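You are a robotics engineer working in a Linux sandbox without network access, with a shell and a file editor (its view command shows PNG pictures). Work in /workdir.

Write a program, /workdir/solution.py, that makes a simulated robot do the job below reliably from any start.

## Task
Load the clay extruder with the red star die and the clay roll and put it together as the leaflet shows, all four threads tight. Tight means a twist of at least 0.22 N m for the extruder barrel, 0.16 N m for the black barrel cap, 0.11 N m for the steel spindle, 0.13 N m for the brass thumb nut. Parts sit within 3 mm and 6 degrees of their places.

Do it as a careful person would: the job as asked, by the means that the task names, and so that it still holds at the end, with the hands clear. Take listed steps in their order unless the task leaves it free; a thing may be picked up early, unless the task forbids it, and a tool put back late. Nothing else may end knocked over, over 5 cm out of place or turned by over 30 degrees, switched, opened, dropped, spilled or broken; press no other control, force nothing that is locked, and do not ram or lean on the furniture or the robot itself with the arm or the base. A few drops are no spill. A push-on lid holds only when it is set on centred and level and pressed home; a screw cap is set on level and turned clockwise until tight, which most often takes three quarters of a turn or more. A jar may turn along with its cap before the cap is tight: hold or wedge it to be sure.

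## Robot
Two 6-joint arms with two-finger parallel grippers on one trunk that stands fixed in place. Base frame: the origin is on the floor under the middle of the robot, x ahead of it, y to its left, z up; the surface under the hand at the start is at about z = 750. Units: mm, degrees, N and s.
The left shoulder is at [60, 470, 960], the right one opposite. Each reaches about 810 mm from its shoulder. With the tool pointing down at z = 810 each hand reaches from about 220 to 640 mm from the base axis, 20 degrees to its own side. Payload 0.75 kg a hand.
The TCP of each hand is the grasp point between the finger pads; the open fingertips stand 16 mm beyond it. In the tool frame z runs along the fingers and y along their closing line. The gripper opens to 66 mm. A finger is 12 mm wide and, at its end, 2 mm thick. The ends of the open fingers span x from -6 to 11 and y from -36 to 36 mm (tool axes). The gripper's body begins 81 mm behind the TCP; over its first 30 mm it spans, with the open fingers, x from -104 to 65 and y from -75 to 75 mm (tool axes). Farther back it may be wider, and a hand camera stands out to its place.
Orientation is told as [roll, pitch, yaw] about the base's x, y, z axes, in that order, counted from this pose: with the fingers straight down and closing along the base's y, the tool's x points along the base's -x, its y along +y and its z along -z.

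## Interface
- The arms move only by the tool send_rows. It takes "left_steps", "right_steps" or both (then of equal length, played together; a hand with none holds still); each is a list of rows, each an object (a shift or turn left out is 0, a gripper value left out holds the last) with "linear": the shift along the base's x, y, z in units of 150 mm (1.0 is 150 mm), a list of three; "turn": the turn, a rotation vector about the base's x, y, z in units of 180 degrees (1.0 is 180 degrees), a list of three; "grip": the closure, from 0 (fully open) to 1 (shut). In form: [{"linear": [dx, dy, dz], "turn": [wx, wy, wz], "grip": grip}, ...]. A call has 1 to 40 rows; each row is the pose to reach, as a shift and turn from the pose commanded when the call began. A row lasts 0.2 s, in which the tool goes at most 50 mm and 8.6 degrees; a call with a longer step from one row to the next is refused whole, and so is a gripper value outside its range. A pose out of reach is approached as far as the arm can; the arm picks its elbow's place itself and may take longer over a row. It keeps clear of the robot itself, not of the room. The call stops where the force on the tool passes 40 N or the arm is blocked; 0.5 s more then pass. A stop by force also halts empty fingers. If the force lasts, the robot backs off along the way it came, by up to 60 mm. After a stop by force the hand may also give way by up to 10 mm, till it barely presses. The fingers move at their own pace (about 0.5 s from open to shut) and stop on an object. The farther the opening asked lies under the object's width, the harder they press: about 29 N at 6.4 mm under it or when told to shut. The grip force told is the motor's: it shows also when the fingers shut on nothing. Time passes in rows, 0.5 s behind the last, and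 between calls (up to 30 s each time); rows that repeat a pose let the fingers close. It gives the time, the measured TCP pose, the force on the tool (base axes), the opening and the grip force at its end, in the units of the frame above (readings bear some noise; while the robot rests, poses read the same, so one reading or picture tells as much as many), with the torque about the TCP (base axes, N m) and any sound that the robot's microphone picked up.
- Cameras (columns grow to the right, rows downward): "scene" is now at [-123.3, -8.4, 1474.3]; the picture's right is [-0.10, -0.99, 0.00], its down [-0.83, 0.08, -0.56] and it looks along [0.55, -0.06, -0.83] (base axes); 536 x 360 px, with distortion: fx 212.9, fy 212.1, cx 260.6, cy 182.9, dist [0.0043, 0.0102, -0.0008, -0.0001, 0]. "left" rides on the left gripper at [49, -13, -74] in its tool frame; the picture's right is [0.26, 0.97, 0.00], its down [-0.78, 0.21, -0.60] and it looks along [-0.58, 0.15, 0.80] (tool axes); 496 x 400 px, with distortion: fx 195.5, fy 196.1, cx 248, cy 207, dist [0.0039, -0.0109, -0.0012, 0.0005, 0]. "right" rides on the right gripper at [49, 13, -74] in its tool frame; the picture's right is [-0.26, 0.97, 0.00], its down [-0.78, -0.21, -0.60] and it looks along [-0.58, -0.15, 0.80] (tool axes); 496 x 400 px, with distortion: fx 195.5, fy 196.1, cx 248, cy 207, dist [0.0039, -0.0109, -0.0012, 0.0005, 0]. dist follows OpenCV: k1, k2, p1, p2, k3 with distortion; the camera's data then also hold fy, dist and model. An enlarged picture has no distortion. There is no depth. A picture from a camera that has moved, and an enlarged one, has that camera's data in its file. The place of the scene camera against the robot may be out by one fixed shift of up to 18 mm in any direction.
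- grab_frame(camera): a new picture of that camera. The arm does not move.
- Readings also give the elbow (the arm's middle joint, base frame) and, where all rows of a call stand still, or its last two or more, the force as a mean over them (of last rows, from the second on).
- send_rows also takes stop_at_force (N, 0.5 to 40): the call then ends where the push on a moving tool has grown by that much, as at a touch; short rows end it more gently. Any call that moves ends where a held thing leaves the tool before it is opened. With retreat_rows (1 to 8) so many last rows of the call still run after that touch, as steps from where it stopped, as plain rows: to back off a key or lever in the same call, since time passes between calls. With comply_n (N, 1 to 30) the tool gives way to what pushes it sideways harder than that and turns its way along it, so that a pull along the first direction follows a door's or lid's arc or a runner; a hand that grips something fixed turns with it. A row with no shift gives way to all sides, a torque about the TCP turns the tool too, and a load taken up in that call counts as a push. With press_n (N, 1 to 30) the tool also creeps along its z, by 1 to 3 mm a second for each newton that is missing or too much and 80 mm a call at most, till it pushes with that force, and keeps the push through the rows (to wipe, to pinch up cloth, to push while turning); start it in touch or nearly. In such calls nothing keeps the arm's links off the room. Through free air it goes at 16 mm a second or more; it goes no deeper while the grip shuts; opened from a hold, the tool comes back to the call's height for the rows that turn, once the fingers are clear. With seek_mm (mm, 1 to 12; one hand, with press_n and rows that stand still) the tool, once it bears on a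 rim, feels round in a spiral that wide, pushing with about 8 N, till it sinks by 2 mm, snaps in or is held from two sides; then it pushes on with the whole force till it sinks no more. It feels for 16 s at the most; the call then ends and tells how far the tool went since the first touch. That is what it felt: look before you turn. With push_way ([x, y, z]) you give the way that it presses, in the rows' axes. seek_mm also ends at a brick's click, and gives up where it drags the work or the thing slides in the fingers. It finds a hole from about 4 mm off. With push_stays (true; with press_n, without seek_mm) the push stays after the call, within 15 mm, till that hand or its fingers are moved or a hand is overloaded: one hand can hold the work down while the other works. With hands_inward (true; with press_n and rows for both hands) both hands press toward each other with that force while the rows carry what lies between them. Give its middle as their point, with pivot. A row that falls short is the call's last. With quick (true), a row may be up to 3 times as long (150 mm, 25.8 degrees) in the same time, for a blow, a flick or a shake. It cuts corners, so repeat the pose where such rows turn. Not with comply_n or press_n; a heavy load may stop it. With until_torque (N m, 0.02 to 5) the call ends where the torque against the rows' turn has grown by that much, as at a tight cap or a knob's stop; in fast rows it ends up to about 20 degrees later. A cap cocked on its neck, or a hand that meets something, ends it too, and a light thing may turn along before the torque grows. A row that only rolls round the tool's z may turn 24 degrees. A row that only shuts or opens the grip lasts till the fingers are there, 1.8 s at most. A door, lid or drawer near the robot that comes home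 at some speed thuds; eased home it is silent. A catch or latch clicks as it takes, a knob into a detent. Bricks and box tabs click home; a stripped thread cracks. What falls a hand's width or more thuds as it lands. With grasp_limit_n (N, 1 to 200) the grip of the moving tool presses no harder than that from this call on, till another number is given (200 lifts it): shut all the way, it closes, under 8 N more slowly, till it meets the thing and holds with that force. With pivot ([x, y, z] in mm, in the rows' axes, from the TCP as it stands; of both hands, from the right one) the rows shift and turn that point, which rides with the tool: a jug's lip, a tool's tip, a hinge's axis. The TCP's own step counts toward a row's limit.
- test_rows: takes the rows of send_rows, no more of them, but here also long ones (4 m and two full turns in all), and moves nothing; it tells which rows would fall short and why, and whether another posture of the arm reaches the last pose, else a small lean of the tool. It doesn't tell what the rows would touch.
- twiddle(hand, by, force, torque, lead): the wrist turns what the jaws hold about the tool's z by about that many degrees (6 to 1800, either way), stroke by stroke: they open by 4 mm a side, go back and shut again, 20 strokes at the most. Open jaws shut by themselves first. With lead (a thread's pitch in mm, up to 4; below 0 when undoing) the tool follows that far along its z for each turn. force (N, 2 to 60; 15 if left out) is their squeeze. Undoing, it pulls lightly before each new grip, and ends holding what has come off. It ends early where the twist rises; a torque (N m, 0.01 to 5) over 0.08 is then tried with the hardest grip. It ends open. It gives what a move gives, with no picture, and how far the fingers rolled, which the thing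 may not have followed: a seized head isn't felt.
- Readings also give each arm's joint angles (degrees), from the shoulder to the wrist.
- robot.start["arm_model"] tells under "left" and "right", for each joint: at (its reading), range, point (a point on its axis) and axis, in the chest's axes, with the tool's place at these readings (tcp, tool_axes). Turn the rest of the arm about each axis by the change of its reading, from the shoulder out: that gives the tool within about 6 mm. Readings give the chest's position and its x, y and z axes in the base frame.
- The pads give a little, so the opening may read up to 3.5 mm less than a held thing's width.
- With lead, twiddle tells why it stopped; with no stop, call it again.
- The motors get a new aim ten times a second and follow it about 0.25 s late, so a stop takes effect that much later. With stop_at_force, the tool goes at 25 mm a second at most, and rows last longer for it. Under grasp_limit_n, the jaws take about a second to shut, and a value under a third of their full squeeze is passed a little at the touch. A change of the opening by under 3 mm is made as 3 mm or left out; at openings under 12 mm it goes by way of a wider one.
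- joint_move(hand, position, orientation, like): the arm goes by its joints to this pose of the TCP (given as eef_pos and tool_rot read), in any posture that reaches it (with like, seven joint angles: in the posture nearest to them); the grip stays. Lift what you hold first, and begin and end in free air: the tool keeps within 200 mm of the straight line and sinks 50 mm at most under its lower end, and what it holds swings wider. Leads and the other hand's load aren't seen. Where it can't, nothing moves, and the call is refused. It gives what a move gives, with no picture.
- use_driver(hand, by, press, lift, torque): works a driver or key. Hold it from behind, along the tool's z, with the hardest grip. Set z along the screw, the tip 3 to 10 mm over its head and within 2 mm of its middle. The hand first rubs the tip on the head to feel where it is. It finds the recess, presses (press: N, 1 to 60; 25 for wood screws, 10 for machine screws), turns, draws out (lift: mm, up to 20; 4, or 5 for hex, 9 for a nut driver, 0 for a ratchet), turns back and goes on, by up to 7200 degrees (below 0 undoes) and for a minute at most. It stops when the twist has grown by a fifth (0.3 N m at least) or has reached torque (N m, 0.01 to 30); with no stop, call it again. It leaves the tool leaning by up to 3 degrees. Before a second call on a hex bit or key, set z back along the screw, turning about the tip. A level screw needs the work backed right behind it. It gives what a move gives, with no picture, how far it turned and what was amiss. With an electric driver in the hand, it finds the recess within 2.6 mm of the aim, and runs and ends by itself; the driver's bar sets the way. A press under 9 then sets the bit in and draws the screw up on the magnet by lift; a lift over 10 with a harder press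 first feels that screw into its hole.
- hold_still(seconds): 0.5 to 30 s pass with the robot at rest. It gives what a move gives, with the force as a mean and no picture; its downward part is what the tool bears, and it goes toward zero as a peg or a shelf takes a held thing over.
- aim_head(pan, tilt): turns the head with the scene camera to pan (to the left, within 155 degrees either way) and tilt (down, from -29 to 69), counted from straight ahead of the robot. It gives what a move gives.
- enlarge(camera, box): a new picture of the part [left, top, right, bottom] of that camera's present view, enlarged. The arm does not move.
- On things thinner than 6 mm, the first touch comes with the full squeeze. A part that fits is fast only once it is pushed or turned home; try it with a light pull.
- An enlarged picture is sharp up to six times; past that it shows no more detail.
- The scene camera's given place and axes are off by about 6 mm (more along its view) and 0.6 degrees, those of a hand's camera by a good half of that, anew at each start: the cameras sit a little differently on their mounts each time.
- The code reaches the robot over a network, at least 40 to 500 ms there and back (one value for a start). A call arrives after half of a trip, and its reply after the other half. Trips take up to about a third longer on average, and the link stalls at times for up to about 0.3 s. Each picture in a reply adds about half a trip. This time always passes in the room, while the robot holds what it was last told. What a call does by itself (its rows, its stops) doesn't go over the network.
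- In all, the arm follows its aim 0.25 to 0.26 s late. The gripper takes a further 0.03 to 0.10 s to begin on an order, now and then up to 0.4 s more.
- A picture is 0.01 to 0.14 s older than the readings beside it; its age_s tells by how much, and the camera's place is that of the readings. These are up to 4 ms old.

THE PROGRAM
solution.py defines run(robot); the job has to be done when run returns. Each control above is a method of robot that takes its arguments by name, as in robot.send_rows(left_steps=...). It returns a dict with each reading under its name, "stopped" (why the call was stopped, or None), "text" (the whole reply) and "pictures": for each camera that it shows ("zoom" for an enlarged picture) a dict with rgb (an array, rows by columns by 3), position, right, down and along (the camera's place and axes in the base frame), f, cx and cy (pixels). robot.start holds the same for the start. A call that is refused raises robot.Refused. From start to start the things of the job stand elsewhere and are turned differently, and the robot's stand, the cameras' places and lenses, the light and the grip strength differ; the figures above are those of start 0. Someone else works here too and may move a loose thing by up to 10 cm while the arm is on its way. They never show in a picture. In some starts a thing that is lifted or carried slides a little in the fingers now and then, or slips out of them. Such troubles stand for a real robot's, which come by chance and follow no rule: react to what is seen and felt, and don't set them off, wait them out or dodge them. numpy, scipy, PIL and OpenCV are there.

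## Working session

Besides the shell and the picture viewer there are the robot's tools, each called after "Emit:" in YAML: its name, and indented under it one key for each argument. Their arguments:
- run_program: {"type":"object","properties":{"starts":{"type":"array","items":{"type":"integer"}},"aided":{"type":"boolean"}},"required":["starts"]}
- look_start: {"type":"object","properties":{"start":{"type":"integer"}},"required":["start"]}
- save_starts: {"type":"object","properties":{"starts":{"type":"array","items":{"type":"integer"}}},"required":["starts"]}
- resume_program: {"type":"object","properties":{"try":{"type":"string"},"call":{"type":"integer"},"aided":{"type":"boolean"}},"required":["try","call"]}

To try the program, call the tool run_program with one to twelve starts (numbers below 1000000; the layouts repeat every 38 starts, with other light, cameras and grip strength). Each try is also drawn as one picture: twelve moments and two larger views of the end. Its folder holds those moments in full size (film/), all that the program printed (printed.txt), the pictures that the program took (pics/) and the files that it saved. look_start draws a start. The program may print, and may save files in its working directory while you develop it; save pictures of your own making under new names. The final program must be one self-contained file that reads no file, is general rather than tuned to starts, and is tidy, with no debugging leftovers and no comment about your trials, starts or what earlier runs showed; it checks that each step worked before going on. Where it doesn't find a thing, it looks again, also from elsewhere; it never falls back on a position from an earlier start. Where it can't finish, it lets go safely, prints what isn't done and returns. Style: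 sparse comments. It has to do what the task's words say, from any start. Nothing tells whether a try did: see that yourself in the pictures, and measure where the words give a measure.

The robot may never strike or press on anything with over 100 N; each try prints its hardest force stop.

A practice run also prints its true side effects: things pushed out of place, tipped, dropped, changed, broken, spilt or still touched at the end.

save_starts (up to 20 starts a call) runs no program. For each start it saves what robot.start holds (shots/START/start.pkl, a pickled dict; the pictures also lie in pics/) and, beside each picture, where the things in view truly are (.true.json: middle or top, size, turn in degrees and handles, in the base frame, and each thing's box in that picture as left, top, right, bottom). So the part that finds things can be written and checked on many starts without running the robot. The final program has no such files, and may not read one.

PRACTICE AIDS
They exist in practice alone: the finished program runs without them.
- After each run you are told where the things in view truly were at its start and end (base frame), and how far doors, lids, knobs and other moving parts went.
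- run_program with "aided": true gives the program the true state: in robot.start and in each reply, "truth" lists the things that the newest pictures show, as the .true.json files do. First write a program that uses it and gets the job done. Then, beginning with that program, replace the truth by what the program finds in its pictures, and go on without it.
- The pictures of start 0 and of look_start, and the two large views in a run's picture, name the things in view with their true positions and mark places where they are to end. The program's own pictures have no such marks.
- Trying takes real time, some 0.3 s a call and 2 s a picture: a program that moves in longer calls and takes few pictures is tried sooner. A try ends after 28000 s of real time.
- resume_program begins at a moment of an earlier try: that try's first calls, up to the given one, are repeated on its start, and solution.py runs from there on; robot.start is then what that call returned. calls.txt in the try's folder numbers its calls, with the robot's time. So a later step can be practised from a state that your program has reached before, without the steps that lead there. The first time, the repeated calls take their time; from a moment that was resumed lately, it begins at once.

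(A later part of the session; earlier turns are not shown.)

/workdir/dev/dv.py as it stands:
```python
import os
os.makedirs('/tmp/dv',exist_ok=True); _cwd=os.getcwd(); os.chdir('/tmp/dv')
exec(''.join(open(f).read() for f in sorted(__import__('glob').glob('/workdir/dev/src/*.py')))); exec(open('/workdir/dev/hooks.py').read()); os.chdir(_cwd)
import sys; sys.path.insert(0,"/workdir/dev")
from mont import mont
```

```bash
cd /workdir/dev; cat src/50_room.py src/60_survey.py
```

```text
# ---------------------------------------------------------------- what is in the way

def loft(near, far):
    """Corners between two rectangles, each (x0, x1, y0, y1, z)."""
    return np.array([[(x, y, r[4]) for x in r[:2] for y in r[2:4]] for r in (near, far)], float).reshape(8, 3)


def lattice(corners, step):
    """Points over the faces of a loft."""
    box = corners.reshape(2, 2, 2, 3)
    counts = [int(norm(np.diff(box, axis=k)).max() / step) + 2 for k in range(3)]
    t = np.stack(np.meshgrid(*(np.linspace(0, 1, n) for n in counts)), -1).reshape(-1, 3)
    t = t[((t == 0) | (t == 1)).any(1)]
    a, b, c = (np.c_[1 - t[:, k], t[:, k]] for k in range(3))
    return np.einsum("ni,nj,nk,ijkd->nd", a, b, c, box)


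FINGER_LOFTS = [loft((-3.5, 8.5, 0, 2, 16), (-13, 23, 0, 14, -44)), loft((-13, 23, 0, 14, -44), (-19, 42, 0, 25, -81))]
BODY_LOFTS = [loft((-30, 35, -75, 75, -81), (-30, 35, -75, 75, -125)), loft((-104, -30, -30, 30, -81), (-104, -30, -30, 30, -145)),
              loft((35, 66, -35, 35, -66), (35, 70, -35, 35, -115)), loft((-40, 40, -42, 42, -125), (-35, 35, -35, 35, -235))]
FINGERS = [Solid([corners * [1, side, 1] for corners in FINGER_LOFTS]) for side in (1, -1)]
BODY = Solid(BODY_LOFTS)
FINGER_POINTS = np.r_[lattice(FINGER_LOFTS[0], 9), lattice(FINGER_LOFTS[1], 20)]
BODY_POINTS = np.concatenate([lattice(corners, 30) for corners in BODY_LOFTS])
FOREARM_SOLID = Solid([block_corners(-32, 32, -32, 32, -30, FOREARM)])
LEAFLET_FOOT = Shape(blocks=[(0, 2, -210, 210, 0, 45)], rims=False, marks=[
    segment((0, -210, 0), (0, 210, 0)), segment((0, -210, 0), (0, -210, 45)), segment((0, 210, 0), (0, 210, 45))])
LEAFLET = Solid([loft((-6, 200, -218, 218, 0), (122, 200, -218, 218, 272))])


def finger_screens(tool, width):
    return [(finger, tool @ shift(y=side * width / 2)) for finger, side in zip(FINGERS, (1, -1))]


def hand_points(width):
    """Points over the gripper in the tool frame, and the room that each needs."""
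    finger = FINGER_POINTS + [0, width / 2, 0]
    points = np.r_[finger, finger * [1, -1, 1], BODY_POINTS]
    return points, np.minimum(0.08 * (FINGER_TIP - points[:, 2]), 10)


class Room:
    """The furniture and the places of the things."""

    def __init__(self, frame, arms):
        self.frame, self.arms = frame, arms
        self.ground = [(Solid([block_corners(-200, 900, -900, 900, -90, TABLE_Z - BOARD_Z)]), frame),
                       (Solid([block_corners(-160, 160, -400, 400, -20, 0)]), frame)]
        self.fixed = [(Solid([block_corners(-300, 205, -700, 700, 600, 840)]), np.eye(4)),
                      (Solid([drum_corners(13, 0, 16)]), frame @ shift(100, -260))]
        self.places = {}

    def floor(self, points):
        on_board = (np.abs(carry(inv(self.frame), points)[..., :2]) < BOARD_HALF).all(-1)
        return np.where(on_board, BOARD_Z, TABLE_Z)

    def over_edge(self, point, within):
        """The way off the board, if its edge is that near."""
        local = carry(inv(self.frame), point)[:2]
        beyond = np.abs(local) - BOARD_HALF
        axis = beyond.argmax()
        return np.sign(local[axis]) * self.frame[:3, axis] if abs(beyond[axis]) < within else None

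    def things(self, but=()):
        return [(kind.shape, T) for kind, T in self.places.items() if kind not in but]

    def obstacles(self, arm, but=(), parked=False):
        solids = self.ground + self.fixed + self.things(but)
        for other in self.arms:
            if other is not arm and not parked:
                solids += finger_screens(other.tool, other.width) + [(BODY, other.tool)]
                solids.append((FOREARM_SOLID, other.base() @ links(other.side, other.joints)[1]))
        return solids

    @staticmethod
    def gaps(points, needs, solids, most=30.0):
        """The least room to spare for each set of points."""
        spare = np.full(points.shape[:-1], most)
        for solid, T in solids:
            local = carry(inv(T), points)
            near = ((local > solid.corners.min(0) - most) & (local < solid.corners.max(0) + most)).all(-1)
            if near.any():
                spare[near] = np.minimum(spare[near], solid.gap(local[near]))
        return (spare - needs).min(-1)

    def arm_gaps(self, arm, q, width, solids, load=None):
        _, elbow, wrist, tool = (arm.base() @ T for T in links(arm.side, np.atleast_2d(q)))
        points, needs = hand_points(width)
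        if load is not None:
            points, needs = np.r_[points, load], np.r_[needs, np.zeros(len(load))]
        points = np.einsum("nij,pj->npi", tool[:, :3, :3], points) + tool[:, None, :3, 3]
        forearm = np.stack([wrist[:, :3, 3] * (1 - t) + elbow[:, :3, 3] * t for t in (0.2, 0.4, 0.6)], 1)
        return np.minimum(self.gaps(points, needs, solids), self.gaps(forearm, 30.0, solids, 60.0))

    def route(self, arm, goal):
        """Postures by which the arm gets there without touching anything."""
        start, solids, load = arm.joints, self.obstacles(arm), arm.load()
        ends = self.arm_gaps(arm, [start, goal], arm.width, solids, load)

        def clear(a, b):
            q = np.linspace(a, b, int(np.max(np.abs(b - a) / [1.5, 1.5, 1.5, 4, 4, 7])) + 2)
            where = forward(arm.side, q)[:, :3, 3]
            wanted = np.minimum(*(gap - 1.5 + 0.1 * norm(where - forward(arm.side, end)[:3, 3])
                                  for gap, end in zip(ends, (start, goal))))
            return (self.arm_gaps(arm, q, arm.width, solids, load) >= np.minimum(wanted, 14)).all()

        def raised(q, lift):
            q = q - np.array([0, lift, 0, 0, 0, 0])
            return np.clip(q, JOINT_LOW + 3, JOINT_HIGH - 3)

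        ways = [[]] + [[raised((start + goal) / 2, lift)] for lift in (8, 16)]
        ways += [[raised(start, lift), raised(goal, lift)] for lift in (8, 16, 28, 42)]
        home = arm.home
        for lift in (0, 12):
            ways.append([raised(start, lift), np.r_[start[0], home[1:]], np.r_[goal[0], home[1:]], raised(goal, lift)])
        for way in ways:
            stops = [start] + way + [goal]
            if all(clear(a, b) for a, b in zip(stops, stops[1:])):
                return [b for a, b in zip(stops, stops[1:]) if np.abs(a - b).max() > 0.01]
        raise Trouble(f"no free way for the {arm.name} arm")


def within_limits(q, margin=3.0):
    with np.errstate(invalid="ignore"):
        return ((q > JOINT_LOW + margin) & (q < JOINT_HIGH - margin)).all(-1)


# ---------------------------------------------------------------- finding the things with the scene camera

def paints(rgb, wood):
    light, red, yellow = (a - b for a, b in zip(tones(cv2.GaussianBlur(rgb, (0, 0), 0.7)), tones(wood)))
    neutral = (yellow < -0.12) & (red > -0.26) & (red < 0.05)
    masks = {"green": (red < -0.4) & (yellow > -0.25),
             "red": (red > 0.1) & (yellow < -0.2),
             "clay": (red > 0.13) & (yellow > -0.22) & (yellow < 0.1),
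             "orange": (red > 0.12) & (yellow > 0.06) & (red > 0.6 * yellow),
             "brass": (yellow > 0.18) & (red < 0.6 * yellow) | (red < -0.1) & (red > -0.33) & (yellow > 0) & (light > 0.1),
             "yellow": (red < -0.09) & (red > -0.36) & (yellow > -0.14) & (light > -0.5),
             "black": (light < -0.6) & (yellow < -0.05) & (red > -0.27) & (red < 0.05) & (rgb.max(2) > 0),
             "white": neutral & (light > -0.05),
             "paper": (yellow < -0.08) & (red > -0.24) & (light > -0.4),
             "grey": neutral & (light > -1.1),
             "blue": yellow < -0.6}
    return {name: mask.astype(np.float32) for name, mask in masks.items()}


def footprint(view, solid, T, grow=0):
    mask = np.zeros(view.size[::-1], np.uint8)
    for piece in solid.pieces:
        uv = np.clip(view.project(carry(T, piece)), -9999, 9999)
        cv2.fillConvexPoly(mask, cv2.convexHull(uv.round().astype(np.int32)), 1)
    return cv2.dilate(mask, np.ones((2 * grow + 1,) * 2, np.uint8)) > 0


def top_view(tiles, frame, low=(-260, -680), high=(400, 680)):
    """The tiles joined into one view straight down, at a pixel a millimetre on the board."""
    eye, axes = carry(inv(frame), tiles[0].eye), frame[:3, :3].T
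    view = View({"rgb": np.zeros((high[0] - low[0], high[1] - low[1], 3), np.uint8), "f": eye[2],
                 "cx": high[1] - eye[1], "cy": high[0] - eye[0], "position": tiles[0].eye,
                 "right": -axes[1], "down": -axes[0], "along": -axes[2]})
    y, x = np.meshgrid(high[1] - np.arange(view.size[0]), high[0] - np.arange(view.size[1]))
    grid, best = carry(frame, np.stack([x, y, 0 * x], -1)), np.zeros(x.shape)
    for tile in tiles:
        uv = tile.project(grid)
        better = tile.margin(uv) > best
        view.rgb[better], best[better] = tile.sample(uv)[better], tile.margin(uv)[better]
    return view


class Survey:
    """Finds things by colour and outline in one view."""

    def __init__(self, room, view, wood):
        self.room, self.view = room, view
        self.paints = paints(view.rgb, wood)
        self.screens = []
        v, u = np.indices(view.size[::-1])
        rays = np.dstack([(np.dstack([u, v]) - view.centre) / view.focal, np.ones(u.shape)]) @ view.pose[:3, :3].T
        ground = carry(inv(room.frame), view.eye + rays * (TABLE_Z - view.eye[2]) / np.minimum(rays[..., 2:], -0.01))
        self.open = (erode(view.rgb.max(2) > 0, 9) & (ground[..., 0] > -200) & (ground[..., 0] < 390)
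                     & (np.abs(ground[..., 1]) < np.minimum(650, 630 + ground[..., 0])))
        for solid, T in room.fixed[1:]:
            self.explain(solid, T)

    def explain(self, solid, T):
        self.screens.append((solid, T))
        self.open &= ~footprint(self.view, solid, T, 3)
        covered = footprint(self.view, solid, T, 1)
        for paint in self.paints.values():
            paint[covered] = 0

    def find_leaflet(self):
        lean = spin(1, 26)
        poses = [self.room.frame @ pose((225, 0, TABLE_Z - BOARD_Z), (0, 0, yaw)) @ lean for yaw in np.arange(-14, 14.1, 1)]
        found = search(LEAFLET_FOOT, poses, self.view, (), 90, 2, self.paints["paper"])
        place = found[0][1] @ inv(lean)
        self.room.fixed.append((LEAFLET, place))
        self.explain(LEAFLET, place)

    def grounded(self, shape, T):
        """Slides the pose along the line of sight till it rests."""
        ray = carry(T, shape.middle) - self.view.eye
        moves = np.outer(np.arange(-40, 80, 0.5), ray / ray[2])
        points = carry(T, np.r_[shape.edges[::2, :3], shape.corners]) + moves[:, None]
        return pose(moves[(points[..., 2] > self.room.floor(points) - 0.3).all(1).argmax()]) @ T

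    def guesses(self, kind, spot, rests):
        upright = [abs(rest[2, 2]) > 0.99 and not kind.period for rest in rests]
        turns = [spin(2, yaw) @ rest for rest, plain in zip(rests, upright)
                 for yaw in ([0] if plain else np.arange(0, 360 if kind is STAND else kind.period or 360, 6))]
        poses = [pose(spot - carry(T, kind.shape.middle)) @ T for T in turns]
        outward = self.room.over_edge(spot, min(kind.shape.radius, 30))
        if outward is not None and kind is not STAND:
            tipped = [T for T in poses if abs(T[2, 2]) > 0.99 and not kind.period]
            poses += [nudged(T, turn=np.cross(UP, outward) * tilt, about=spot) for T in tipped for tilt in (-10, 15, 30, 45)]
        return poses

    def judge(self, kind, T):
        """Refines a guess; gives how well the picture bears it out, and the pose."""
        shape = kind.shape
        tilt = 0.2 if self.room.over_edge(carry(T, shape.middle), shape.radius / 1.5) is None else 8
        T = self.grounded(shape, T)
        T, support = fit_shape(shape, T, [(self.view, self.screens)], (tilt, tilt, 6, 5, 5, 0.3), (4, 2.5, 1.6))
        T = self.grounded(shape, T) if kind is not STAND else T
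        skin = carry(T, shape.skin)
        free = in_sight(self.view, skin, self.screens)
        if free.mean() < 0.25:
            return 0.0, T
        colour = self.view.sample(self.view.project(skin[free])[None], self.paints[kind.colour]).mean()
        body, halo = footprint(self.view, shape, T, 2), footprint(self.view, shape, T, 6)
        spill = self.paints[kind.colour][halo & ~body].mean()
        return support * (0.3 + 0.7 * min(1.3 * colour, 1)) * (1 - spill) * min(free.mean() + 0.4, 1), T

    def spots(self, kind, count):
        """Middles of clusters of edges, those of the right colour first."""
        size = int(1.4 * kind.shape.radius * pixels_per_mm(self.view, self.room.frame[:3, 3])) | 1
        ways = [cv2.blur(field * (field > 0.3) * self.open, (size, size)) for field in edge_fields(self.view)]
        rounded = sum(ways) - np.abs(sum(way * np.exp(0.25j * np.pi * k) for k, way in enumerate(ways))) / 0.8
        paint = cv2.blur(self.paints[kind.colour] * self.open, (size, size))
        density = cv2.GaussianBlur(np.sqrt(np.maximum(rounded + 0.2 * sum(ways), 0)) * (paint + 0.06), (0, 0), size / 6)
        for _ in range(count):
            _, peak, _, uv = cv2.minMaxLoc(density)
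            if peak < 0.003:
                break
            cv2.circle(density, uv, size, 0, -1)
            ray = self.view.ray(np.array(uv))
            yield self.view.eye + ray * (BOARD_Z + kind.rests[0][2, 3] + (kind.rests[0] @ np.r_[kind.shape.middle, 0])[2]
                                         - self.view.eye[2]) / ray[2]

    def find(self, kind, last=None):
        best = (0.0, None) if last is None else self.judge(kind, last)
        for rests in (kind.rests[:1], kind.rests[1:]):
            for spot in self.spots(kind, 6) if rests and best[0] < 0.72 else ():
                found = search(kind.shape, self.guesses(kind, spot, rests), self.view, (), 10 + kind.shape.radius / 3, 2,
                               self.paints[kind.colour])
                best = max([best] + [self.judge(kind, T) for _, T in found[:6 if kind is STAND else 3]], key=lambda pair: pair[0])
        return best

    def find_all(self, kinds, least):
        """Places of these things; the clearest is settled first, so that no spot is taken twice."""
        found = {kind: self.find(kind, self.room.places.get(kind)) for kind in kinds}
        places = {}
        while found and max(score for score, _ in found.values()) > least:
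            kind = max(found, key=lambda kind: found[kind][0])
            note("survey", kind, *found[kind])
            places[kind] = found.pop(kind)[1]
            self.explain(kind.shape, places[kind])
            covered = footprint(self.view, kind.shape, places[kind])
            for other, (_, T) in list(found.items()):
                if T is not None and (covered & footprint(self.view, other.shape, T)).any():
                    found[other] = self.find(other, T)
        return places
```

```bash
cd /workdir/dev; cat src/70_hands.py
```

```text
# ---------------------------------------------------------------- looking, reaching and gripping

RETREATS = ((20, 45, 0), (35, 30, 0), (45, 0, 0), (5, 50, 0), (25, 15, 0), (0, 30, 0), (15, 0, 0))
LIFTS = ((50, 0, 0), (45, 20, 0), (30, 0, 0), (25, 35, 0), (12, 0, 100))


def awkwardness(q):
    """What a posture costs; infinite where the arm cannot hold it."""
    with np.errstate(invalid="ignore", divide="ignore"):
        cost = (np.abs(q[..., 3]) / 120 + np.abs(q[..., 5]) / 240 + 25 / np.abs(q[..., 4]) + 20 / (q[..., 2] - 12)
                + 0.12 * np.maximum(38 - q[..., 2], 0) + 2 * ~within_limits(q, 9))
        return np.where(within_limits(q) & (np.abs(q[..., 4]) > 7) & (q[..., 2] > 17), cost, np.inf)


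def nearest_turn(tools, T):
    return tools[np.einsum("nij,ij->n", tools[:, :3, :3], T[:3, :3]).argmax()]


def raised_by(tools, height, back=0.0):
    """Tool poses drawn back along the fingers and lifted within the plane between them."""
    closing = tools[..., :3, 1]
    moved = tools.copy()
    moved[..., :3, 3] += height * unit(UP - closing * closing[..., 2:]) - back * tools[..., :3, 2]
    return moved


def first(pair):
    return pair[0]


class Stance:
    """Tool poses that an arm can take one after the other, with the postures for them."""

    def __init__(self, arm, grip, cost, tools, joints):
        self.arm, self.grip, self.cost, self.tools, self.joints = arm, grip, cost, tools, joints


class Hands:
    """What both arms do with the things in the room."""

    def __init__(self, robot):
        self.link = Link(robot)
        self.head = Head(self.link)
        self.arms = Arm(self.link, "left"), Arm(self.link, "right")
        self.board = self.room = self.taken = self.perched = None
        self.built = []

    # ------------------------------------------------------------ getting ready

    def start(self, tilt):
        for arm in self.arms:
            if self.room is None:
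                arm.swing(arm.home)
            else:
                self.park(arm)
        self.link.call("aim_head", pan=0, tilt=tilt)
        self.head.correction = np.eye(4)
        self.board = Board(self.head)
        self.room, self.built = Room(self.board.frame, self.arms), []
        self.survey(self.board.tiles)
        for arm in self.arms:
            self.calibrate(arm)
            self.park(arm)

    def over_board(self, arm, reach, swing, z, tilt=0, lean=0, roll=0):
        """Takes the hand over the board if it can get there."""
        swing += (arm.side * -self.board.frame[1, 3]) / 12
        out = pose(shoulder(arm.side) * [1, 1, 0], (0, 0, -arm.side * swing))
        tool = out @ shift(reach, 0, z) @ spin(1, tilt) @ spin(0, arm.side * lean) @ TOOL_DOWN @ spin(2, arm.side * roll)
        q = np.clip(arm.postures(tool)[0], JOINT_LOW + 8, JOINT_HIGH - 8)
        free = np.isfinite(q).all() and self.room.arm_gaps(arm, q, arm.width, self.room.obstacles(arm))[0] > 14
        if free:
            self.go(arm, q)
            arm.rest()
        return free

    def calibrate(self, arm):
        """The hand's camera finds itself over the board from many postures."""
        arm.sightings = []
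        for lookout in ((400, 35, 950, 0, 0, 0), (480, 50, 940, -25, 0, 70), (430, 25, 930, 10, 15, -80),
                        (500, 45, 960, 0, -15, 150), (620, 55, 940, -40, 0, -150), (520, 30, 920, -15, 25, 30),
                        (450, 55, 930, -10, -25, -40), (500, 45, 915, 0, 0, -130), (600, 50, 930, -40, -10, 110),
                        (560, 45, 950, -55, 0, 175), (540, 35, 940, -35, 0, 0), (470, 45, 950, -20, 10, -10)):
            if self.over_board(arm, *lookout):
                found = self.board.locate(arm.wide(), len(arm.sightings) < 3)
                note("cal", arm.name, None if found is None else np.r_[turn_between(arm.camera_now(), found[0]), found[0][:3, 3] - arm.camera_now()[:3, 3]])
                if found is not None:
                    arm.learn(*found)
        if len(arm.sightings) < 5:
            raise Trouble(f"the {arm.name} camera cannot find itself over the board")

    # ------------------------------------------------------------ finding things

    def surveyor(self, tiles):
        view = top_view(tiles, self.board.frame)
        return Survey(self.room, view, self.board.colour(view))

    def move_assembly(self, change):
        for kind in self.built:
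            self.room.places[kind] = change @ self.room.places[kind]

    def survey(self, tiles=None):
        """Finds the stand and the loose things with the scene camera."""
        if tiles is None:
            for arm in self.arms:
                self.park(arm)
            tiles = self.board.tiles_of(self.head)
        survey, places = self.surveyor(tiles), self.room.places
        if not self.built:
            survey.find_leaflet()
            score, stand = survey.find(STAND)
            note("survey", STAND, score, stand)
            if score < 0.4:
                raise Trouble("the stand is not to be seen")
            places[STAND], self.built = stand, [STAND]
        else:
            score, stand = survey.judge(STAND, places[STAND])
            if score < 0.4:
                score, stand = survey.find(STAND)
            note("survey", STAND, score, stand)
            if score > 0.4:
                moved = inv(places[STAND]) @ stand
                self.move_assembly(places[STAND] @ shift(*moved[:2, 3]) @ spin(2, heading(moved[:, 0])) @ inv(places[STAND]))
        kept = {kind: T for kind, T in places.items() if kind in self.built or kind is self.perched}
        for kind, T in kept.items():
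            survey.explain(kind.shape, T)
        self.room.places = {**kept, **survey.find_all([kind for kind in LOOSE if kind not in kept], 0.3)}

    def seek(self, kind):
        """Looks for a thing all over the table, at last through the hands' cameras."""
        for camera, swing in [(self.head, None)] + list(itertools.product(self.arms, (25, 55))):
            if swing is not None:
                self.make_way(camera)
                if not self.over_board(camera, 350, swing, 1010):
                    continue
            survey = self.surveyor(self.board.tiles_of(camera, wide=True))
            for shape, T in self.room.things([kind]):
                survey.explain(shape, T)
            self.room.places.update(survey.find_all([kind], 0.4))
            if kind in self.room.places:
                return
        raise Trouble(f"the {kind.name} is nowhere to be seen")

    def screens(self, arm, but=(), tool=None):
        tool = arm.tool if tool is None else tool
        solids = finger_screens(tool, arm.width) + self.room.things(but)
        if arm.held is not None and arm.held.kind not in but:
            solids.append((arm.held.kind.shape, tool @ inv(arm.held.tool)))
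        return solids

    def look(self, arm, kind, guesses, span, spread, focus=None, across=UP):
        """Fits a thing in an enlarged picture of the hand's camera: (support, pose)."""
        shape = kind.shape
        points = np.concatenate([carry(T, shape.corners if focus is None else focus) for T in guesses])
        arm.rest()
        view = arm.close_up(np.concatenate([points + span * d for d in np.r_[np.eye(3)[:2], -np.eye(3)[:2]]]))
        if view is None:
            return 0.0, guesses[0]
        screens = self.screens(arm, [kind])
        found = [T for _, T in search(shape, guesses, view, screens, span, 0.6, across=across)[:3]]
        fits = [fit_shape(shape, T, [(view, screens)], spread, (2.5, 1.5, 0.8, 0.4)) for T in found + [guesses[0]]]
        T, support = max(fits, key=lambda fit: fit[1])
        return support, T

    def viewpoint(self, arm, kind, focus, near):
        """Goes to a posture close to the given one from which the hand's camera sees that part of the thing."""
        T = self.room.places[kind]
        middle = carry(T, focus.mean(0))
        edges = kind.shape.edges[:, :3]
        edges = carry(T, edges[((edges >= focus.min(0)) & (edges <= focus.max(0))).all(1)][::3])
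        facing = heading(arm.tool_at(near)[:3, 2] + 0.1 * unit(middle - shoulder(arm.side)))
        tools = []
        for turn, down, aside, low, distance in itertools.product(
                (0, -25, 25), (25, 40, 55), (0, -30, 30), (0, 15, 28), (105, 140, 190)):
            sight = spin(2, facing + turn)[:3, :3] @ spin(1, down)[:3, 0]
            level = spin(2, facing + turn + aside) @ spin(1, down - low - 53) @ TOOL_DOWN
            tools.append(pose(middle - sight * distance - level[:3, :3] @ arm.mount[:3, 3]) @ level)
        tools = np.array(tools)
        q = arm.postures(tools)
        cost = awkwardness(q) + np.nan_to_num(np.abs(q - near) @ [2, 2, 2, 1, 1, 1]) / 100
        cost += norm(tools[:, :3, 3] - middle)[:, None] / 60
        solids, lens, best = self.room.obstacles(arm), copy.copy(arm.lens), (np.inf, None)
        for index in zip(*np.unravel_index(np.argsort(cost, axis=None), cost.shape)):
            if cost[index] >= best[0]:
                break
            tool = tools[index[0]]
            lens.pose = tool @ arm.mount
            if lens.margin(lens.project(middle)) < 45:
                continue
            total = cost[index] + 8 * (1 - in_sight(lens, edges, self.screens(arm, [kind], tool)).mean())
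            if total < best[0] and self.room.arm_gaps(arm, q[index], arm.width, solids, arm.load())[0] > 8:
                best = (total, q[index])
        if best[1] is None:
            raise Trouble(f"no place from which to look at the {kind.name}")
        self.go(arm, best[1])

    def sight(self, arm, kind):
        """Finds a loose thing anew with the hand's camera; tells whether it is where it was thought to be."""
        place = self.room.places[kind]
        middle = carry(place, kind.shape.middle)
        upright = abs(place[2, 2]) > 0.7
        outward = self.room.over_edge(middle, kind.shape.radius + 5)
        guesses = [nudged(place, turn=(0, 0, yaw), about=middle)
                   for yaw in ((0,) if upright and not kind.period else (0, -3, 3, -6, 6, -10, 10))]
        if outward is not None and upright and not kind.period:
            level = nudged(place, turn=turn_onto(place[:3, 2] * np.sign(place[2, 2]), UP), about=middle)
            guesses += [nudged(level, turn=np.cross(UP, outward) * tilt, about=middle) for tilt in range(-8, 50, 6)]
        flat = outward is None and kind is not self.perched
        tilt = 0.3 if flat and abs(place[2, 2]) > 0.99 else 5
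        support, seen = self.look(arm, kind, guesses, 12, (tilt, tilt, 4, 5, 5, 0.6 if flat else 3))
        if support < 0.45:
            del self.room.places[kind]
            self.perched = None
            raise Trouble(f"the {kind.name} is not where it was")
        self.room.places[kind] = seen
        return norm(carry(seen, kind.shape.middle) - middle) < 8 and angle_between(seen[:3, 2], place[:3, 2]) < 5

    # ------------------------------------------------------------ moving

    def stance(self, arm, grip, paths, solids, extra=0.0):
        """The best of these paths of tool poses, or None."""
        q = np.moveaxis(arm.postures(paths), 2, 1)
        cost = awkwardness(q).max(-1) + np.reshape(extra, (-1, 1))
        with np.errstate(invalid="ignore"):
            cost[~(np.abs(np.diff(q, axis=2)).max((2, 3)) < 55)] = np.inf
        best = None
        for index in zip(*np.unravel_index(np.argsort(cost, axis=None), cost.shape)):
            if cost[index] >= (np.inf if best is None else best.cost):
                break
            gap = self.room.arm_gaps(arm, q[index], grip.opening, solids).min()
            total = cost[index] + 0.5 * max(3 - gap, 0) + 3 * max(-gap, 0)
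            if gap > (-6 if grip is arm.held else -3) and (best is None or total < best.cost):
                best = Stance(arm, grip, total, paths[index[0]], q[index])
        return best

    def go(self, arm, q):
        for stop in self.room.route(arm, q):
            arm.swing(stop)

    def park(self, arm):
        if not arm.parked:
            self.go(arm, arm.home)

    def make_way(self, arm):
        for other in self.arms:
            if other is not arm:
                self.park(other)

    def back_off(self, arm, moves):
        """Draws the hand away by the freest of a few straight moves, each (up, back, level back)."""
        solids, tool, ways = self.room.obstacles(arm), arm.tool, []
        for rank, (height, back, level) in enumerate(moves):
            goal = nudged(raised_by(tool, height, back), -level * unit(tool[:3, 2] * [1, 1, 0]))
            try:
                path = np.array(arm.line_path(goal, arm.joints, 8))
            except Trouble:
                continue
            gaps = self.room.arm_gaps(arm, path, arm.width, solids, arm.load())
            ways.append((rank / 2 - 2 * min(gaps.min(), 0) - min(gaps[-1], 6) + min(awkwardness(path).max(), 20) / 2, path))
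        if ways:
            arm.follow(min(ways, key=first)[1])

    # ------------------------------------------------------------ taking and leaving

    def pickings(self, arm, grip, place):
        """How the arm can come to this grip on a thing at that place, or None."""
        kind = grip.kind
        tools = place @ kind.turns @ grip.tool
        paths = np.stack([raised_by(tools, 20, 40), raised_by(tools, 12), tools], 1)
        solids = self.room.obstacles(arm, [kind], parked=True) + [(kind.shape, place)]
        return self.stance(arm, grip, paths, solids, angle_between(tools[:, :3, 2], -UP) / 60)

    def pick(self, stance):
        arm, grip, kind = stance.arm, stance.grip, stance.grip.kind
        self.make_way(arm)
        arm.grip(grip.opening)
        self.go(arm, stance.joints[0])
        if not self.sight(arm, kind):
            stance = self.pickings(arm, grip, self.room.places[kind])
            if stance is None:
                raise Trouble(f"the {kind.name} needs another grip")
            self.go(arm, stance.joints[0])
            self.sight(arm, kind)
        turns = spin(2, np.arange(0, 360, kind.period or 1))
        tool = nearest_turn(self.room.places[kind] @ turns @ grip.tool, stance.tools[-1])
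        arm.line(raised_by(tool, 18))
        arm.settle(raised_by(tool, 12), 1.5)
        arm.line(raised_by(tool, 2), 5)
        arm.settle(tool, 1.2, upright=0.6)
        arm.grip(0, grasp_limit_n=kind.squeeze)
        note("shut", arm.width, arm.reading("gripper_force"))
        if abs(arm.width - grip.width) > 6:
            raise Trouble(f"the fingers missed the {kind.name}")
        arm.held, self.taken, self.perched = grip.measured(arm.tool, self.room.places.pop(kind)), stance, None
        self.back_off(arm, LIFTS)
        self.check_hold(arm)

    def measure_hold(self, arm, angles=(0, -4, 4, -9, 9), span=5):
        """Sees how the thing sits in the fingers; tells whether it could."""
        tool = arm.tool
        guesses = [nudged(arm.carried, turn=tool[:3, 1] * angle, about=tool[:3, 3]) for angle in angles]
        support, place = self.look(arm, arm.held.kind, guesses, span, (4, 4, 4, 2, 2, 2), across=arm.camera_now()[:3, 2])
        if support > 0.5:
            arm.held = arm.held.measured(arm.tool, place)
        return support > 0.5

    def check_hold(self, arm):
        arm.rest()
        if not (arm.held.fits(arm.width) and (self.measure_hold(arm) or self.measure_hold(arm, range(-60, 61, 5), 14))):
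            raise Trouble(f"the {arm.held.kind.name} is not in the fingers as it should be")

    def let_go(self, arm, width):
        arm.relax()
        if arm.held is not None:
            self.room.places[arm.held.kind] = arm.carried
        arm.grip(width, grasp_limit_n=200)
        arm.held = None
        self.back_off(arm, RETREATS)

    def restings(self, kind):
        """(cost, pose) for the ways in which a thing can rest at free spots that are handy for both arms."""
        spots = carry(self.board.frame, plane_grid(BOARD_HALF - 35, 25.0, 12.0).reshape(-1, 3))
        room = self.room.gaps(spots[:, None], 0.0, self.room.fixed + self.room.things([kind]), 120.0) - kind.shape.radius
        reach = np.maximum(*(norm((spots - shoulder(arm.side))[:, :2]) for arm in self.arms))
        cost = np.where(room > 5, reach - 3 * np.minimum(room, 45), np.inf)
        for _ in range(7):
            if np.isfinite(cost).any():
                spot = spots[cost.argmin()]
                cost[norm(spots - spot) < 60] = np.inf
                for rank, rest in enumerate(kind.rests):
                    for yaw in range(0, kind.period or 360, 30) if kind.period or abs(rest[2, 2]) < 0.99 else [0]:
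                        yield 2.0 * rank, pose(spot - [0, 0, 12], (0, 0, yaw)) @ rest

    def put_down(self, stance):
        arm = stance.arm
        self.go(arm, arm.posture_near(nudged(stance.tools[-1], (0, 0, 35)), stance.joints[-1]))
        self.measure_hold(arm)
        turns = spin(2, np.arange(0, 360, arm.held.kind.period or 1))
        tool = nearest_turn(stance.tools[-1] @ inv(stance.grip.tool) @ turns @ arm.held.tool, stance.tools[-1])
        arm.line(nudged(tool, (0, 0, 12)), 8)
        arm.settle(nudged(tool, (0, 0, 8)), 2.0)
        for depth in (1.5, 2.5, 4):
            arm.line(nudged(tool, (0, 0, -depth)), 3)
            if arm.tool[2, 3] < tool[2, 3] + 1:
                break
        self.let_go(arm, stance.grip.opening)

    def free_hands(self):
        """Puts down what is still held and draws the hands back."""
        for arm in self.arms:
            if arm.parked and arm.held is None:
                continue
            arm.rest()
            if arm.held is None or arm.width < 4:
                arm.held = None
                self.let_go(arm, min(arm.width + 16, Arm.OPEN))
            else:
                self.back_off(arm, LIFTS)
                ways = [(cost, self.pickings(arm, arm.held, place)) for cost, place in self.restings(arm.held.kind)]
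                self.put_down(min([(cost + s.cost, s) for cost, s in ways if s], key=first, default=(0, self.taken))[1])
            self.park(arm)
```

```bash
cd /workdir/dev; cat src/80_job.py; cat sim.py
```

```text
# ---------------------------------------------------------------- the job

class Step:
    """Heights are those of the part's foot over the stand's: where it enters, is let go and ends."""

    def __init__(self, kind, host, focus, entry, rest, seat, turns=0, torque=0.0, twists=()):
        self.kind, self.host, self.focus = kind, host, block_corners(*focus)
        self.entry, self.rest, self.seat = entry, rest, seat
        self.turns, self.torque, self.twists = turns, torque, twists
        self.period = 90 if kind is HANDLE else kind.period


LEANS = (0, -15, 15, -28, -40, -52, -62, -75, -90)
STEPS = [Step(DIE, STAND, (-22, 22, -22, 22, 0, 19), 74, 66, 66),
         Step(BARREL, DIE, (-20, 20, -20, 20, 65, 93), 84, 68, 62.2, 3, 0.22, grips(52, 13, 7, LEANS)),
         Step(CLAY, BARREL, (-15, 15, -15, 15, 50, 57), 154, 115, 84),
         Step(PISTON, BARREL, (-15, 15, -15, 15, 10, 25), 154, 141.5, 140),
         Step(CAP, BARREL, (-25, 25, -25, 25, 18, 41), 154, 149, 143, 3, 0.16, grips(48, 18, 9, LEANS)),
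         Step(SPINDLE, CAP, (-16, 16, -16, 16, 36, 73), 183, 170.6, 164.6, 4, 0.11, grips(30, 43, 6, LEANS)),
         Step(HANDLE, SPINDLE, (-56, 56, -12, 12, 0, 13), 236.5, 213.5, 213.5),
         Step(NUT, SPINDLE, (-14, 14, -14, 14, 0, 14), 236.5, 231, 225.5, 3, 0.13, grips(27, 7.5, 5, LEANS)),
         Step(SLIDE, STAND, (-56, 56, -28, 28, 0, 17), 21, 12, 12)]
FOCUS = {STAND: block_corners(-35, 35, -30, 30, 55, 76), **{step.kind: step.focus for step in STEPS}}
RAILS = block_corners(-62, 62, -62, 62, 0, 22)
SLIDE_END = pose((0, -12, 0), (0, 0, 90))
SQUARE = Kind("spindle", Shape([(14.9, 37, 49), (2.9, 59, 72)], [(-5, 5, -5, 5, 49, 59)]), "grey", [])


class Job(Hands):
    def __init__(self, robot):
        super().__init__(robot)
        self.square = self.to_turn = 0.0
        self.free_torques, self.tried = [], []

    def goal(self, kind, height):
        return self.room.places[STAND] @ shift(z=height) @ (SLIDE_END if kind is SLIDE else spin(2, self.square))

    def height_of(self, kind):
        return (inv(self.room.places[STAND]) @ self.room.places[kind])[2, 3]

    def turned(self, tools, angle):
        centre = self.room.places[STAND][:3, 3]
        return pose(centre) @ spin(2, angle) @ pose(-centre) @ tools

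    # ------------------------------------------------------------ planning

    def placings(self, arm, grip, step):
        """How the arm can bring a part in this grip to its place, or None."""
        solids = self.room.obstacles(arm, [step.kind], parked=True)
        places = self.goal(step.kind, step.rest) @ spin(2, np.arange(0, 360, step.period or 6))
        tools = places @ grip.tool
        if step.kind is SLIDE:
            ways = ((-82, 28), (-82, 8), (-40, 8), (0, 0)), ((-100, 26), (-100, 14), (-50, 14), (0, 0))
            paths = np.array([[place @ shift(x, 0, z) @ grip.tool for x, z in way] for place, way in zip(places, ways)])
            return self.stance(arm, grip, np.concatenate([paths, raised_by(tools, 8, 30)[:, None]], 1), solids, (0, 5))
        paths = np.stack([shift(z=step.entry - step.rest + 18) @ tools, tools, raised_by(tools, 20, 40)], 1)
        twisting = awkwardness(arm.postures(self.turned(tools, -45))).min(-1) if step.turns else 0.0
        return self.stance(arm, grip, paths, solids, 0.5 * np.minimum(twisting, 4))

    def ways_to_pick(self, place, choices):
        """(cost, stance) for each of the choices (cost, arm, grip) that can take a thing there, best first."""
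        ways = [(cost, self.pickings(arm, grip, place)) for cost, arm, grip in choices]
        return sorted([(cost + stance.cost, stance) for cost, stance in ways if stance], key=first)

    def plan(self, step):
        """How to take the part, and where to put it down first if it cannot go straight to its place."""
        kind, place = step.kind, self.room.places[step.kind]
        anyhow = [(grip.cost + self.tried.count((arm, grip)), arm, grip) for arm in self.arms for grip in kind.grips]
        placings = [(cost, self.placings(arm, grip, step)) for cost, arm, grip in anyhow]
        finals = sorted([(cost + 2 * s.cost, s.arm, s.grip) for cost, s in placings if s], key=first)
        if not finals:
            raise Trouble(f"neither hand can put the {kind.name} in its place")
        best = min([(cost, stance, None) for cost, stance in self.ways_to_pick(place, finals)],
                   key=first, default=(np.inf, None, None))
        firsts = self.ways_to_pick(place, anyhow)[:8] if best[0] > finals[0][0] + 9 else []
        for extra, between in self.restings(kind) if firsts else ():
            downs = self.ways_to_pick(between, [(cost + extra + 4, s.arm, s.grip) for cost, s in firsts])
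            if downs and downs[0][0] + finals[0][0] + 1 < best[0]:
                cost, down = downs[0]
                nexts = self.ways_to_pick(between, finals[:6])
                cost += nexts[0][0] if nexts else 60
                if cost < best[0]:
                    best = (cost, next(s for _, s in firsts if (s.arm, s.grip) == (down.arm, down.grip)), down)
        if best[1] is None:
            raise Trouble(f"neither hand can take the {kind.name}")
        note("plan", kind, best[0], finals[0][0], best[1].arm.name, best[1].grip.pitch, best[1].grip.tool[:3, 3], best[2] and best[2].tools[-1][:3, 3])
        return best[1:]

    def strokes(self, step):
        """The arm and grip with the longest easy stroke: a stance whose poses run clockwise."""
        best = None
        for arm, grip in itertools.product(self.arms, step.twists):
            solids = self.room.obstacles(arm, [step.kind], parked=True)
            tools = self.goal(step.kind, step.seat) @ spin(2, -np.arange(0, 360, 5)) @ grip.tool
            high = shift(z=step.rest - step.seat) @ tools
            for q, upper, away in zip(*(arm.postures(T).swapaxes(0, 1) for T in (tools, high, raised_by(high, 20, 40)))):
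                cost = np.maximum.reduce([awkwardness(q), awkwardness(upper), awkwardness(away)])
                cost[~(np.abs(np.roll(q, -1, 0) - q).max(1) < 14)] = np.inf
                good = np.isfinite(cost)
                if good.any():
                    cost[good] += np.where(self.room.arm_gaps(arm, q[good], grip.opening, solids) > 0.5, 0, np.inf)
                for count in (25, 19, 15, 11, 8, 6):
                    runs = (np.arange(72)[:, None] + np.arange(count)) % 72
                    total = cost[runs].max(1) + grip.cost / 2 + 45 / count + self.tried.count((arm, grip))
                    if total.min() < (np.inf if best is None else best.cost):
                        run = runs[total.argmin()]
                        best = Stance(arm, grip, total.min(), tools[run], q[run])
        if best is None:
            raise Trouble(f"neither hand can turn the {step.kind.name}")
        note("strokes", best.arm.name, best.grip.pitch, best.cost, 5 * len(best.tools) - 5, best.joints[0], best.joints[-1])
        return best

    # ------------------------------------------------------------ looking at the assembly

    def find_axis(self, arm, kind, near, rise=0.5):
        """Looks at a part of the assembly and moves the whole to where that is seen; gives the part's height."""
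        self.viewpoint(arm, kind, FOCUS[kind], near)
        place, middle = self.room.places[kind], FOCUS[kind].mean(0)
        guesses = [place @ shift(z=z) for z in ((0, -rise, rise, -2 * rise, 2 * rise) if rise > 1 else (0,))]
        support, seen = self.look(arm, kind, guesses, 7, (0.2, 0.2, 2, 4, 4, rise), FOCUS[kind])
        if support < 0.42:
            raise Trouble(f"the {kind.name} is not where it should be")
        gap = carry(seen, middle) - carry(place, middle)
        self.move_assembly(shift(*gap[:2]))
        return self.height_of(kind) + gap[2]

    def find_rails(self, arm, near):
        self.viewpoint(arm, STAND, RAILS, near)
        stand = self.room.places[STAND]
        guesses = [stand @ spin(2, yaw) for yaw in (0, -2, 2, -4, 4)]
        support, seen = self.look(arm, STAND, guesses, 7, (0.2, 0.2, 3, 4, 4, 0.5), RAILS)
        if support < 0.4:
            raise Trouble("the stand's rails are not to be seen")
        self.move_assembly(seen @ inv(stand))

    def find_square(self, arm):
        place = self.room.places[SQUARE] = self.room.places.pop(SPINDLE)
        try:
            support, seen = self.look(arm, SQUARE, [place @ spin(2, yaw) for yaw in range(0, 90, 5)], 2, (0.2, 0.2, 8, 1, 1, 1))
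        finally:
            self.room.places[SPINDLE] = self.room.places.pop(SQUARE)
        if support < 0.42:
            raise Trouble("the spindle's square is not to be seen")
        self.square = heading((inv(self.room.places[STAND]) @ seen)[:3, 0])

    def clay_shows(self):
        """Whether the scene camera sees the clay's colour down the barrel."""
        for arm in self.arms:
            self.park(arm)
        mouth = carry(self.room.places[BARREL], plane_grid((10, 10), 1.0, 92.0))
        view = self.head.close_up(mouth.reshape(-1, 3))
        _, red, yellow = tones(view.sample(view.project(mouth)))
        note("clay", np.mean((red > 0.25) & (red > yellow)))
        return np.mean((red > 0.25) & (red > yellow)) > 0.12

    def inspect(self, arm, step):
        """Checks that a part just put in sits level at its height; one that does not counts as loose again."""
        kind, place = step.kind, self.room.places[step.kind]
        guesses = [place @ shift(z=z) for z in np.arange(0, min(step.entry - step.rest + 3, 15), 2.5)]
        spread = (3, 3, 3, 2, 2, 3)
        if kind is CLAY:
            support, seen = float(self.clay_shows()), place
        else:
            support, seen = self.look(arm, kind, guesses, 3, spread, step.focus)
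            if support < 0.55:
                self.viewpoint(arm, kind, step.focus, arm.joints)
                guesses += [T @ spin(2, yaw) @ spin(1, tilt) @ spin(2, -yaw)
                            for T in guesses[1::2] for yaw in range(0, 360, 45) for tilt in (8, 16)]
                support, seen = self.look(arm, kind, guesses, 8, spread, step.focus)
        off = inv(place) @ seen
        note("inspect", support, off[:3, 3], angle_between(off[:3, 2], UP), truth(self, kind))
        self.built.remove(kind)
        if support < 0.42:
            del self.room.places[kind]
            self.survey()
            if kind in self.room.places:
                raise Trouble(f"the {kind.name} did not stay in its place")
            print(f"The {kind.name} could not be made out in its place, nor anywhere else.")
            place = self.goal(kind, step.rest if step.turns else step.seat)
        elif off[2, 3] > 3.5 or angle_between(off[:3, 2], UP) > 6 or kind is SLIDE and norm(off[:2, 3]) > 2.4:
            self.room.places[kind], self.perched = seen, kind
            raise Trouble(f"the {kind.name} is not seated")
        self.room.places[kind] = place
        self.built.append(kind)

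    # ------------------------------------------------------------ putting in

    def fetch(self, step):
        """Takes the part in a grip in which it can go in, by way of the board if need be; gives the arm."""
        for _ in range(4):
            self.survey()
            if step.kind not in self.room.places:
                self.seek(step.kind)
            taking, down = self.plan(step)
            self.tried.append((taking.arm, taking.grip))
            self.pick(taking)
            if down is None:
                return taking.arm
            self.put_down(down)
        raise Trouble(f"no good grip on the {step.kind.name} was found")

    def bring(self, arm, step):
        """Takes the held part to just before its place; gives the tool's poses on the way in."""
        stance = self.placings(arm, arm.held, step)
        if stance is None:
            raise Trouble(f"the {step.kind.name} cannot be put in place as it is held")
        note("placing", stance.cost, stance.joints[1])
        way = inv(self.room.places[STAND]) @ stance.tools @ inv(arm.held.tool)
        if step.kind is SLIDE:
            self.find_rails(arm, stance.joints[0])
        else:
            self.find_axis(arm, step.host, stance.joints[0])
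        self.go(arm, stance.joints[0])
        self.check_hold(arm)
        return self.room.places[STAND] @ way[:-1] @ arm.held.tool

    def insert(self, arm, tool, depth):
        """Lowers the held part by `depth` to the tool's pose and works it in where it catches; gives that pose as felt."""
        foot = inv(arm.held.tool)[:3, 3]

        def off():
            return carry(arm.tool, foot) - carry(tool, foot)

        for above, stride in ((8, 6), (4, 3)):
            if off()[2] > depth + above + 1:
                arm.line(nudged(tool, (0, 0, depth + above)), stride)
        arm.settle(nudged(tool, (0, 0, depth + 2.5)), 0.9, foot)
        note("over", off(), turn_between(tool, arm.tool))
        catches = 0
        while off()[2] > 1.2 and catches < (2 if off()[2] < 2.5 else 7):
            start, centre = off()[2], carry(tool, foot)
            if catches:
                # The twist runs clockwise only, so that no thread is undone once the part has dropped in.
                share = np.linspace(0, 1, 21)[1:]
                sway = (0.8 + 0.55 * catches) * np.sqrt(np.abs(np.sin(np.pi * share)))
                twist = (2.5 + 0.7 * catches) * np.minimum(10 * share, 1.2 - 2.2 * share)
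                poses = [nudged(tool, (r * np.cos(a), r * np.sin(a), max(start - 5, -4)), (0, 0, yaw), centre)
                         for r, a, yaw in zip(sway, 4 * np.pi * share, twist)]
            else:
                poses = [nudged(tool, (0, 0, z)) for z in np.linspace(start, max(start - 7, -3), 4)[1:]]
            arm.follow([arm.line_path(T, arm.joints, 99)[-1] for T in poses])
            note("down", catches, off(), turn_between(tool, arm.tool), arm.reading("force"))
            sank = start - off()[2] > 1.5
            if sank and catches:
                tool = nudged(tool, off() * [0.6, 0.6, 0], turn_between(tool, arm.tool) * UP, centre)
            catches = 0 if sank else catches + 1
        return tool

    def push_slide(self, arm, way):
        """Takes the slide in just over the rails, sets it down short of the stop and pushes it home."""
        onward = self.room.places[STAND][:3, 1]
        short, lift = nudged(way[-1], -3.5 * onward), way[1][2, 3] - way[-1][2, 3]
        arm.line(way[1], 6)
        arm.settle(way[1], 1.5, inv(arm.held.tool)[:3, 3], 0.5)
        arm.line(way[2], 8)
        arm.settle(way[2], 2.0, inv(arm.held.tool)[:3, 3], 0.5)
        arm.line(nudged(short, (0, 0, lift)), 8)
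        tool = self.insert(arm, short, lift - 3.5)
        aside = np.cross(onward, UP)
        wiggle = [nudged(tool, 7.5 * share * onward + 2 * np.sin(4 * np.pi * share) * aside - 2 * UP)
                  for share in np.linspace(0, 1, 17)[1:]]
        arm.follow([arm.line_path(T, arm.joints, 99)[-1] for T in wiggle + wiggle[-1:]])
        note("slide", (inv(self.room.places[STAND]) @ arm.carried)[:3, 3], arm.reading("force"))
        return way[-1]

    def put_in(self, arm, step):
        kind = step.kind
        for _ in range(3):
            way = self.bring(arm, step)
            tool = self.push_slide(arm, way) if kind is SLIDE else self.insert(arm, way[-1], step.entry - step.rest)
            goal = tool @ inv(arm.held.tool)
            arm.relax()
            self.measure_hold(arm)
            off = inv(goal) @ arm.carried
            note("rest", off[:3, 3], angle_between(off[:3, 2], UP), truth(self, kind))
            if off[2, 3] < (15 if kind is CLAY else 3.5) and angle_between(off[:3, 2], UP) < 7 and arm.held.fits(arm.width):
                break
            for T in way[-2::-1]:
                arm.line(T, 8)
        else:
            raise Trouble(f"the {kind.name} does not go in")
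        width, arm.held = arm.width + 9 if kind is PISTON else arm.held.opening, None
        self.room.places[kind] = goal @ shift(z=0 if step.turns else step.seat - step.rest)
        self.built.append(kind)
        if step.turns:
            before = arm.tool
            arm.follow(self.swing_path(arm, arm.joints, shift(z=-2) @ before, 0, -75))
            self.to_turn, self.free_torques = 360 * step.turns + turn_between(before, arm.tool)[2], []
        self.let_go(arm, width)
        self.inspect(arm, step)

    # ------------------------------------------------------------ screwing

    def swing_path(self, arm, q, tool, start, end):
        """Postures for the tool turned about the assembly's axis, as far as the arm can follow."""
        path = []
        for T in self.turned(tool, np.linspace(start, end, int(abs(end - start) / 7.6) + 2)[1:]):
            last, q = q, arm.posture_near(T, q)
            if not (np.isfinite(awkwardness(q)) and np.abs(q - last).max() < 30):
                break
            path.append(q)
        return path or [arm.joints]

    def thread_height(self, step):
        return step.seat + (step.rest - step.seat) * max(self.to_turn, 0) / (360 * step.turns)

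    def check_thread(self, arm, step, near):
        """Compares the part's height with the turns made."""
        kind, reckoned = step.kind, self.thread_height(step)
        self.room.places[kind] = self.goal(kind, reckoned)
        height = self.find_axis(arm, kind, near, 2.0)
        note("height", height, reckoned, truth(self, kind))
        if height > reckoned + 3.5:
            self.built.remove(kind)
            self.room.places[kind], self.perched = self.goal(kind, height), kind
            raise Trouble(f"the thread of the {kind.name} has not taken")

    def screw(self, step):
        """Long strokes while the thread is known to run free, then short steps till the twist is felt."""
        kind, stance = step.kind, self.strokes(step)
        arm, grip, span = stance.arm, stance.grip, 5.0 * (len(stance.tools) - 1)
        self.tried.append((arm, grip))
        self.make_way(arm)
        arm.grip(grip.opening)
        start = inv(self.goal(kind, step.seat)) @ stance.tools[0]
        self.check_thread(arm, step, stance.joints[0])
        tool = self.room.places[kind] @ start
        self.go(arm, arm.line_path(raised_by(tool, 20, 40), stance.joints[0], 99)[-1])
        arm.line(raised_by(tool, 3, 3), 8)
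        arm.settle(tool, 2.0, upright=0.6)
        angle, lift, felt = 0.0, 0.0, [0.0, 0.0]
        while not self.tight(step, felt):
            if self.to_turn < -500:
                self.to_turn = 0.0
                raise Trouble(f"the {kind.name} does not get tight")
            turn = min(self.to_turn - 20, span) if self.to_turn > 40 and felt[-1] < step.torque else 10.0
            path = []
            if angle == 0 or angle + turn > span:
                tool = self.goal(kind, self.thread_height(step) + lift) @ start
                path = self.swing_path(arm, arm.joints, tool, -angle, 0)
                path, angle = [grip.opening] + path + path[-1:] + [0], 0.0
            turning = self.swing_path(arm, path[-2] if path else arm.joints, shift(z=-1.5) @ tool, -angle, -angle - turn)
            arm.follow(path + turning + 2 * turning[-1:])
            if not grip.fits(arm.width):
                raise Trouble(f"the {kind.name} is not between the fingers")
            angle, self.to_turn = angle + turn, self.to_turn - turn
            if path:
                lift = np.clip(lift - 0.4 * (arm.tool - self.goal(kind, self.thread_height(step)) @ start)[2, 3], -5, 5)
            torque = arm.reading("ft_torque")[2]
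            felt.append(torque - np.median(self.free_torques) if len(self.free_torques) > 2 else 0.0)
            if felt[-1] < 0.4 * step.torque + 0.03:
                self.free_torques.append(torque)
            note("stroke", self.to_turn, arm.width, torque, felt[-1], (arm.tool - self.turned(self.goal(kind, self.thread_height(step)) @ start, -angle))[:3, 3], truth(self, kind) if kind is NUT and path else "")
        arm.grip(grip.opening)
        self.let_go(arm, grip.opening)
        self.to_turn = 0.0
        self.check_thread(arm, step, arm.joints)
        if kind is SPINDLE:
            self.find_square(arm)

    @staticmethod
    def tight(step, felt):
        """Whether the last torques, less the arm's own friction, show a tight thread."""
        needed = step.torque
        return (felt[-1] > 2 * needed + 0.08 or (min(felt[-2:]) > 0.7 * needed and max(felt[-2:]) > 1.2 * needed + 0.05)
                or (len(felt) > 12 and np.mean(felt[-10:]) > 0.6 * needed and max(felt[-10:]) > needed + 0.03))

    def do(self, step):
        if step.kind not in self.built:
            self.put_in(self.fetch(step), step)
        if step.turns:
            self.screw(step)

    def finish(self, step):
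        """Does a step, anew after each mishap."""
        self.tried = []
        for attempt in range(8):
            try:
                if attempt:
                    self.free_hands()
                return self.do(step)
            except Trouble as trouble:
                note("TROUBLE", trouble)
                last = trouble
        raise last
exec(open('/workdir/dev/dv.py').read()); exec(open('/workdir/dev/dev.py').read())
import glob,json
def fake(s):
    """A job on the true layout with ideal arms."""
    st=pickle.load(open(f'/workdir/shots/{s}/start.pkl','rb')); rb=type('R',(),{'start':st})
    h=Job(rb); h.link.truth={}
    for g in glob.glob(f'/workdir/shots/{s}/pics/*.true.json'):
        T=json.load(open(g))
        for t in (T if isinstance(T,list) else T['things']): h.link.truth.setdefault(t['name'],t)
    b=h.link.truth['extruder ware board']; h.board=type('B',(),{'frame':pose([*b['centre'][:2],760],(0,0,b['yaw']+90))})
    h.room=Room(h.board.frame,h.arms); h.built=[STAND]
    l=h.link.truth.get('extruder leaflet'); h.room.fixed.append((LEAFLET,pose([*l['centre'][:2],750],(0,0,l['yaw']+90))@shift(-68) if l else h.board.frame@shift(205,0,-10)))
    for k in NAMES:
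        if NAMES[k] in h.link.truth: h.room.places[k]=true_place(h.link,h.board,k)
    return h
if __name__=='__main__':
  note=lambda *a:None
  for s in eval(sys.argv[1]):
    h=fake(s); o=[]; t0=time.time()
    for step in STEPS:
        k=step.kind; r=k.name.split()[-1][:3]+':'
        try:
            if k not in h.room.places: raise Trouble('unseen')
            if k is HANDLE: h.square=float(sys.argv[2]) if len(sys.argv)>2 else 0.
            for n in range(3):
                t,d=h.plan(step); r+=f"{t.arm.name[0]}{t.grip.pitch}"+(f"x{t.grip.tool[0,3]:.0f}" if abs(t.grip.tool[0,3])>12 else '')+f"({t.cost:.0f}"
                if d is None: r+=f",{h.placings(t.arm,t.grip,step).cost:.0f})"; break
                r+=')>'; h.room.places[k]=d.tools[-1]@inv(d.grip.tool)
            if step.turns: h.room.places[k]=h.goal(k,step.seat); w=h.strokes(step); r+=f"S{w.arm.name[0]}{w.grip.pitch}/{5*len(w.tools)-5}"
        except Trouble as e: r+='!!'+str(e)[:22]
        h.room.places[k]=h.goal(k,step.seat); o.append(r); h.tried=[]
    print(s,' '.join(o),round(time.time()-t0),flush=True)
```

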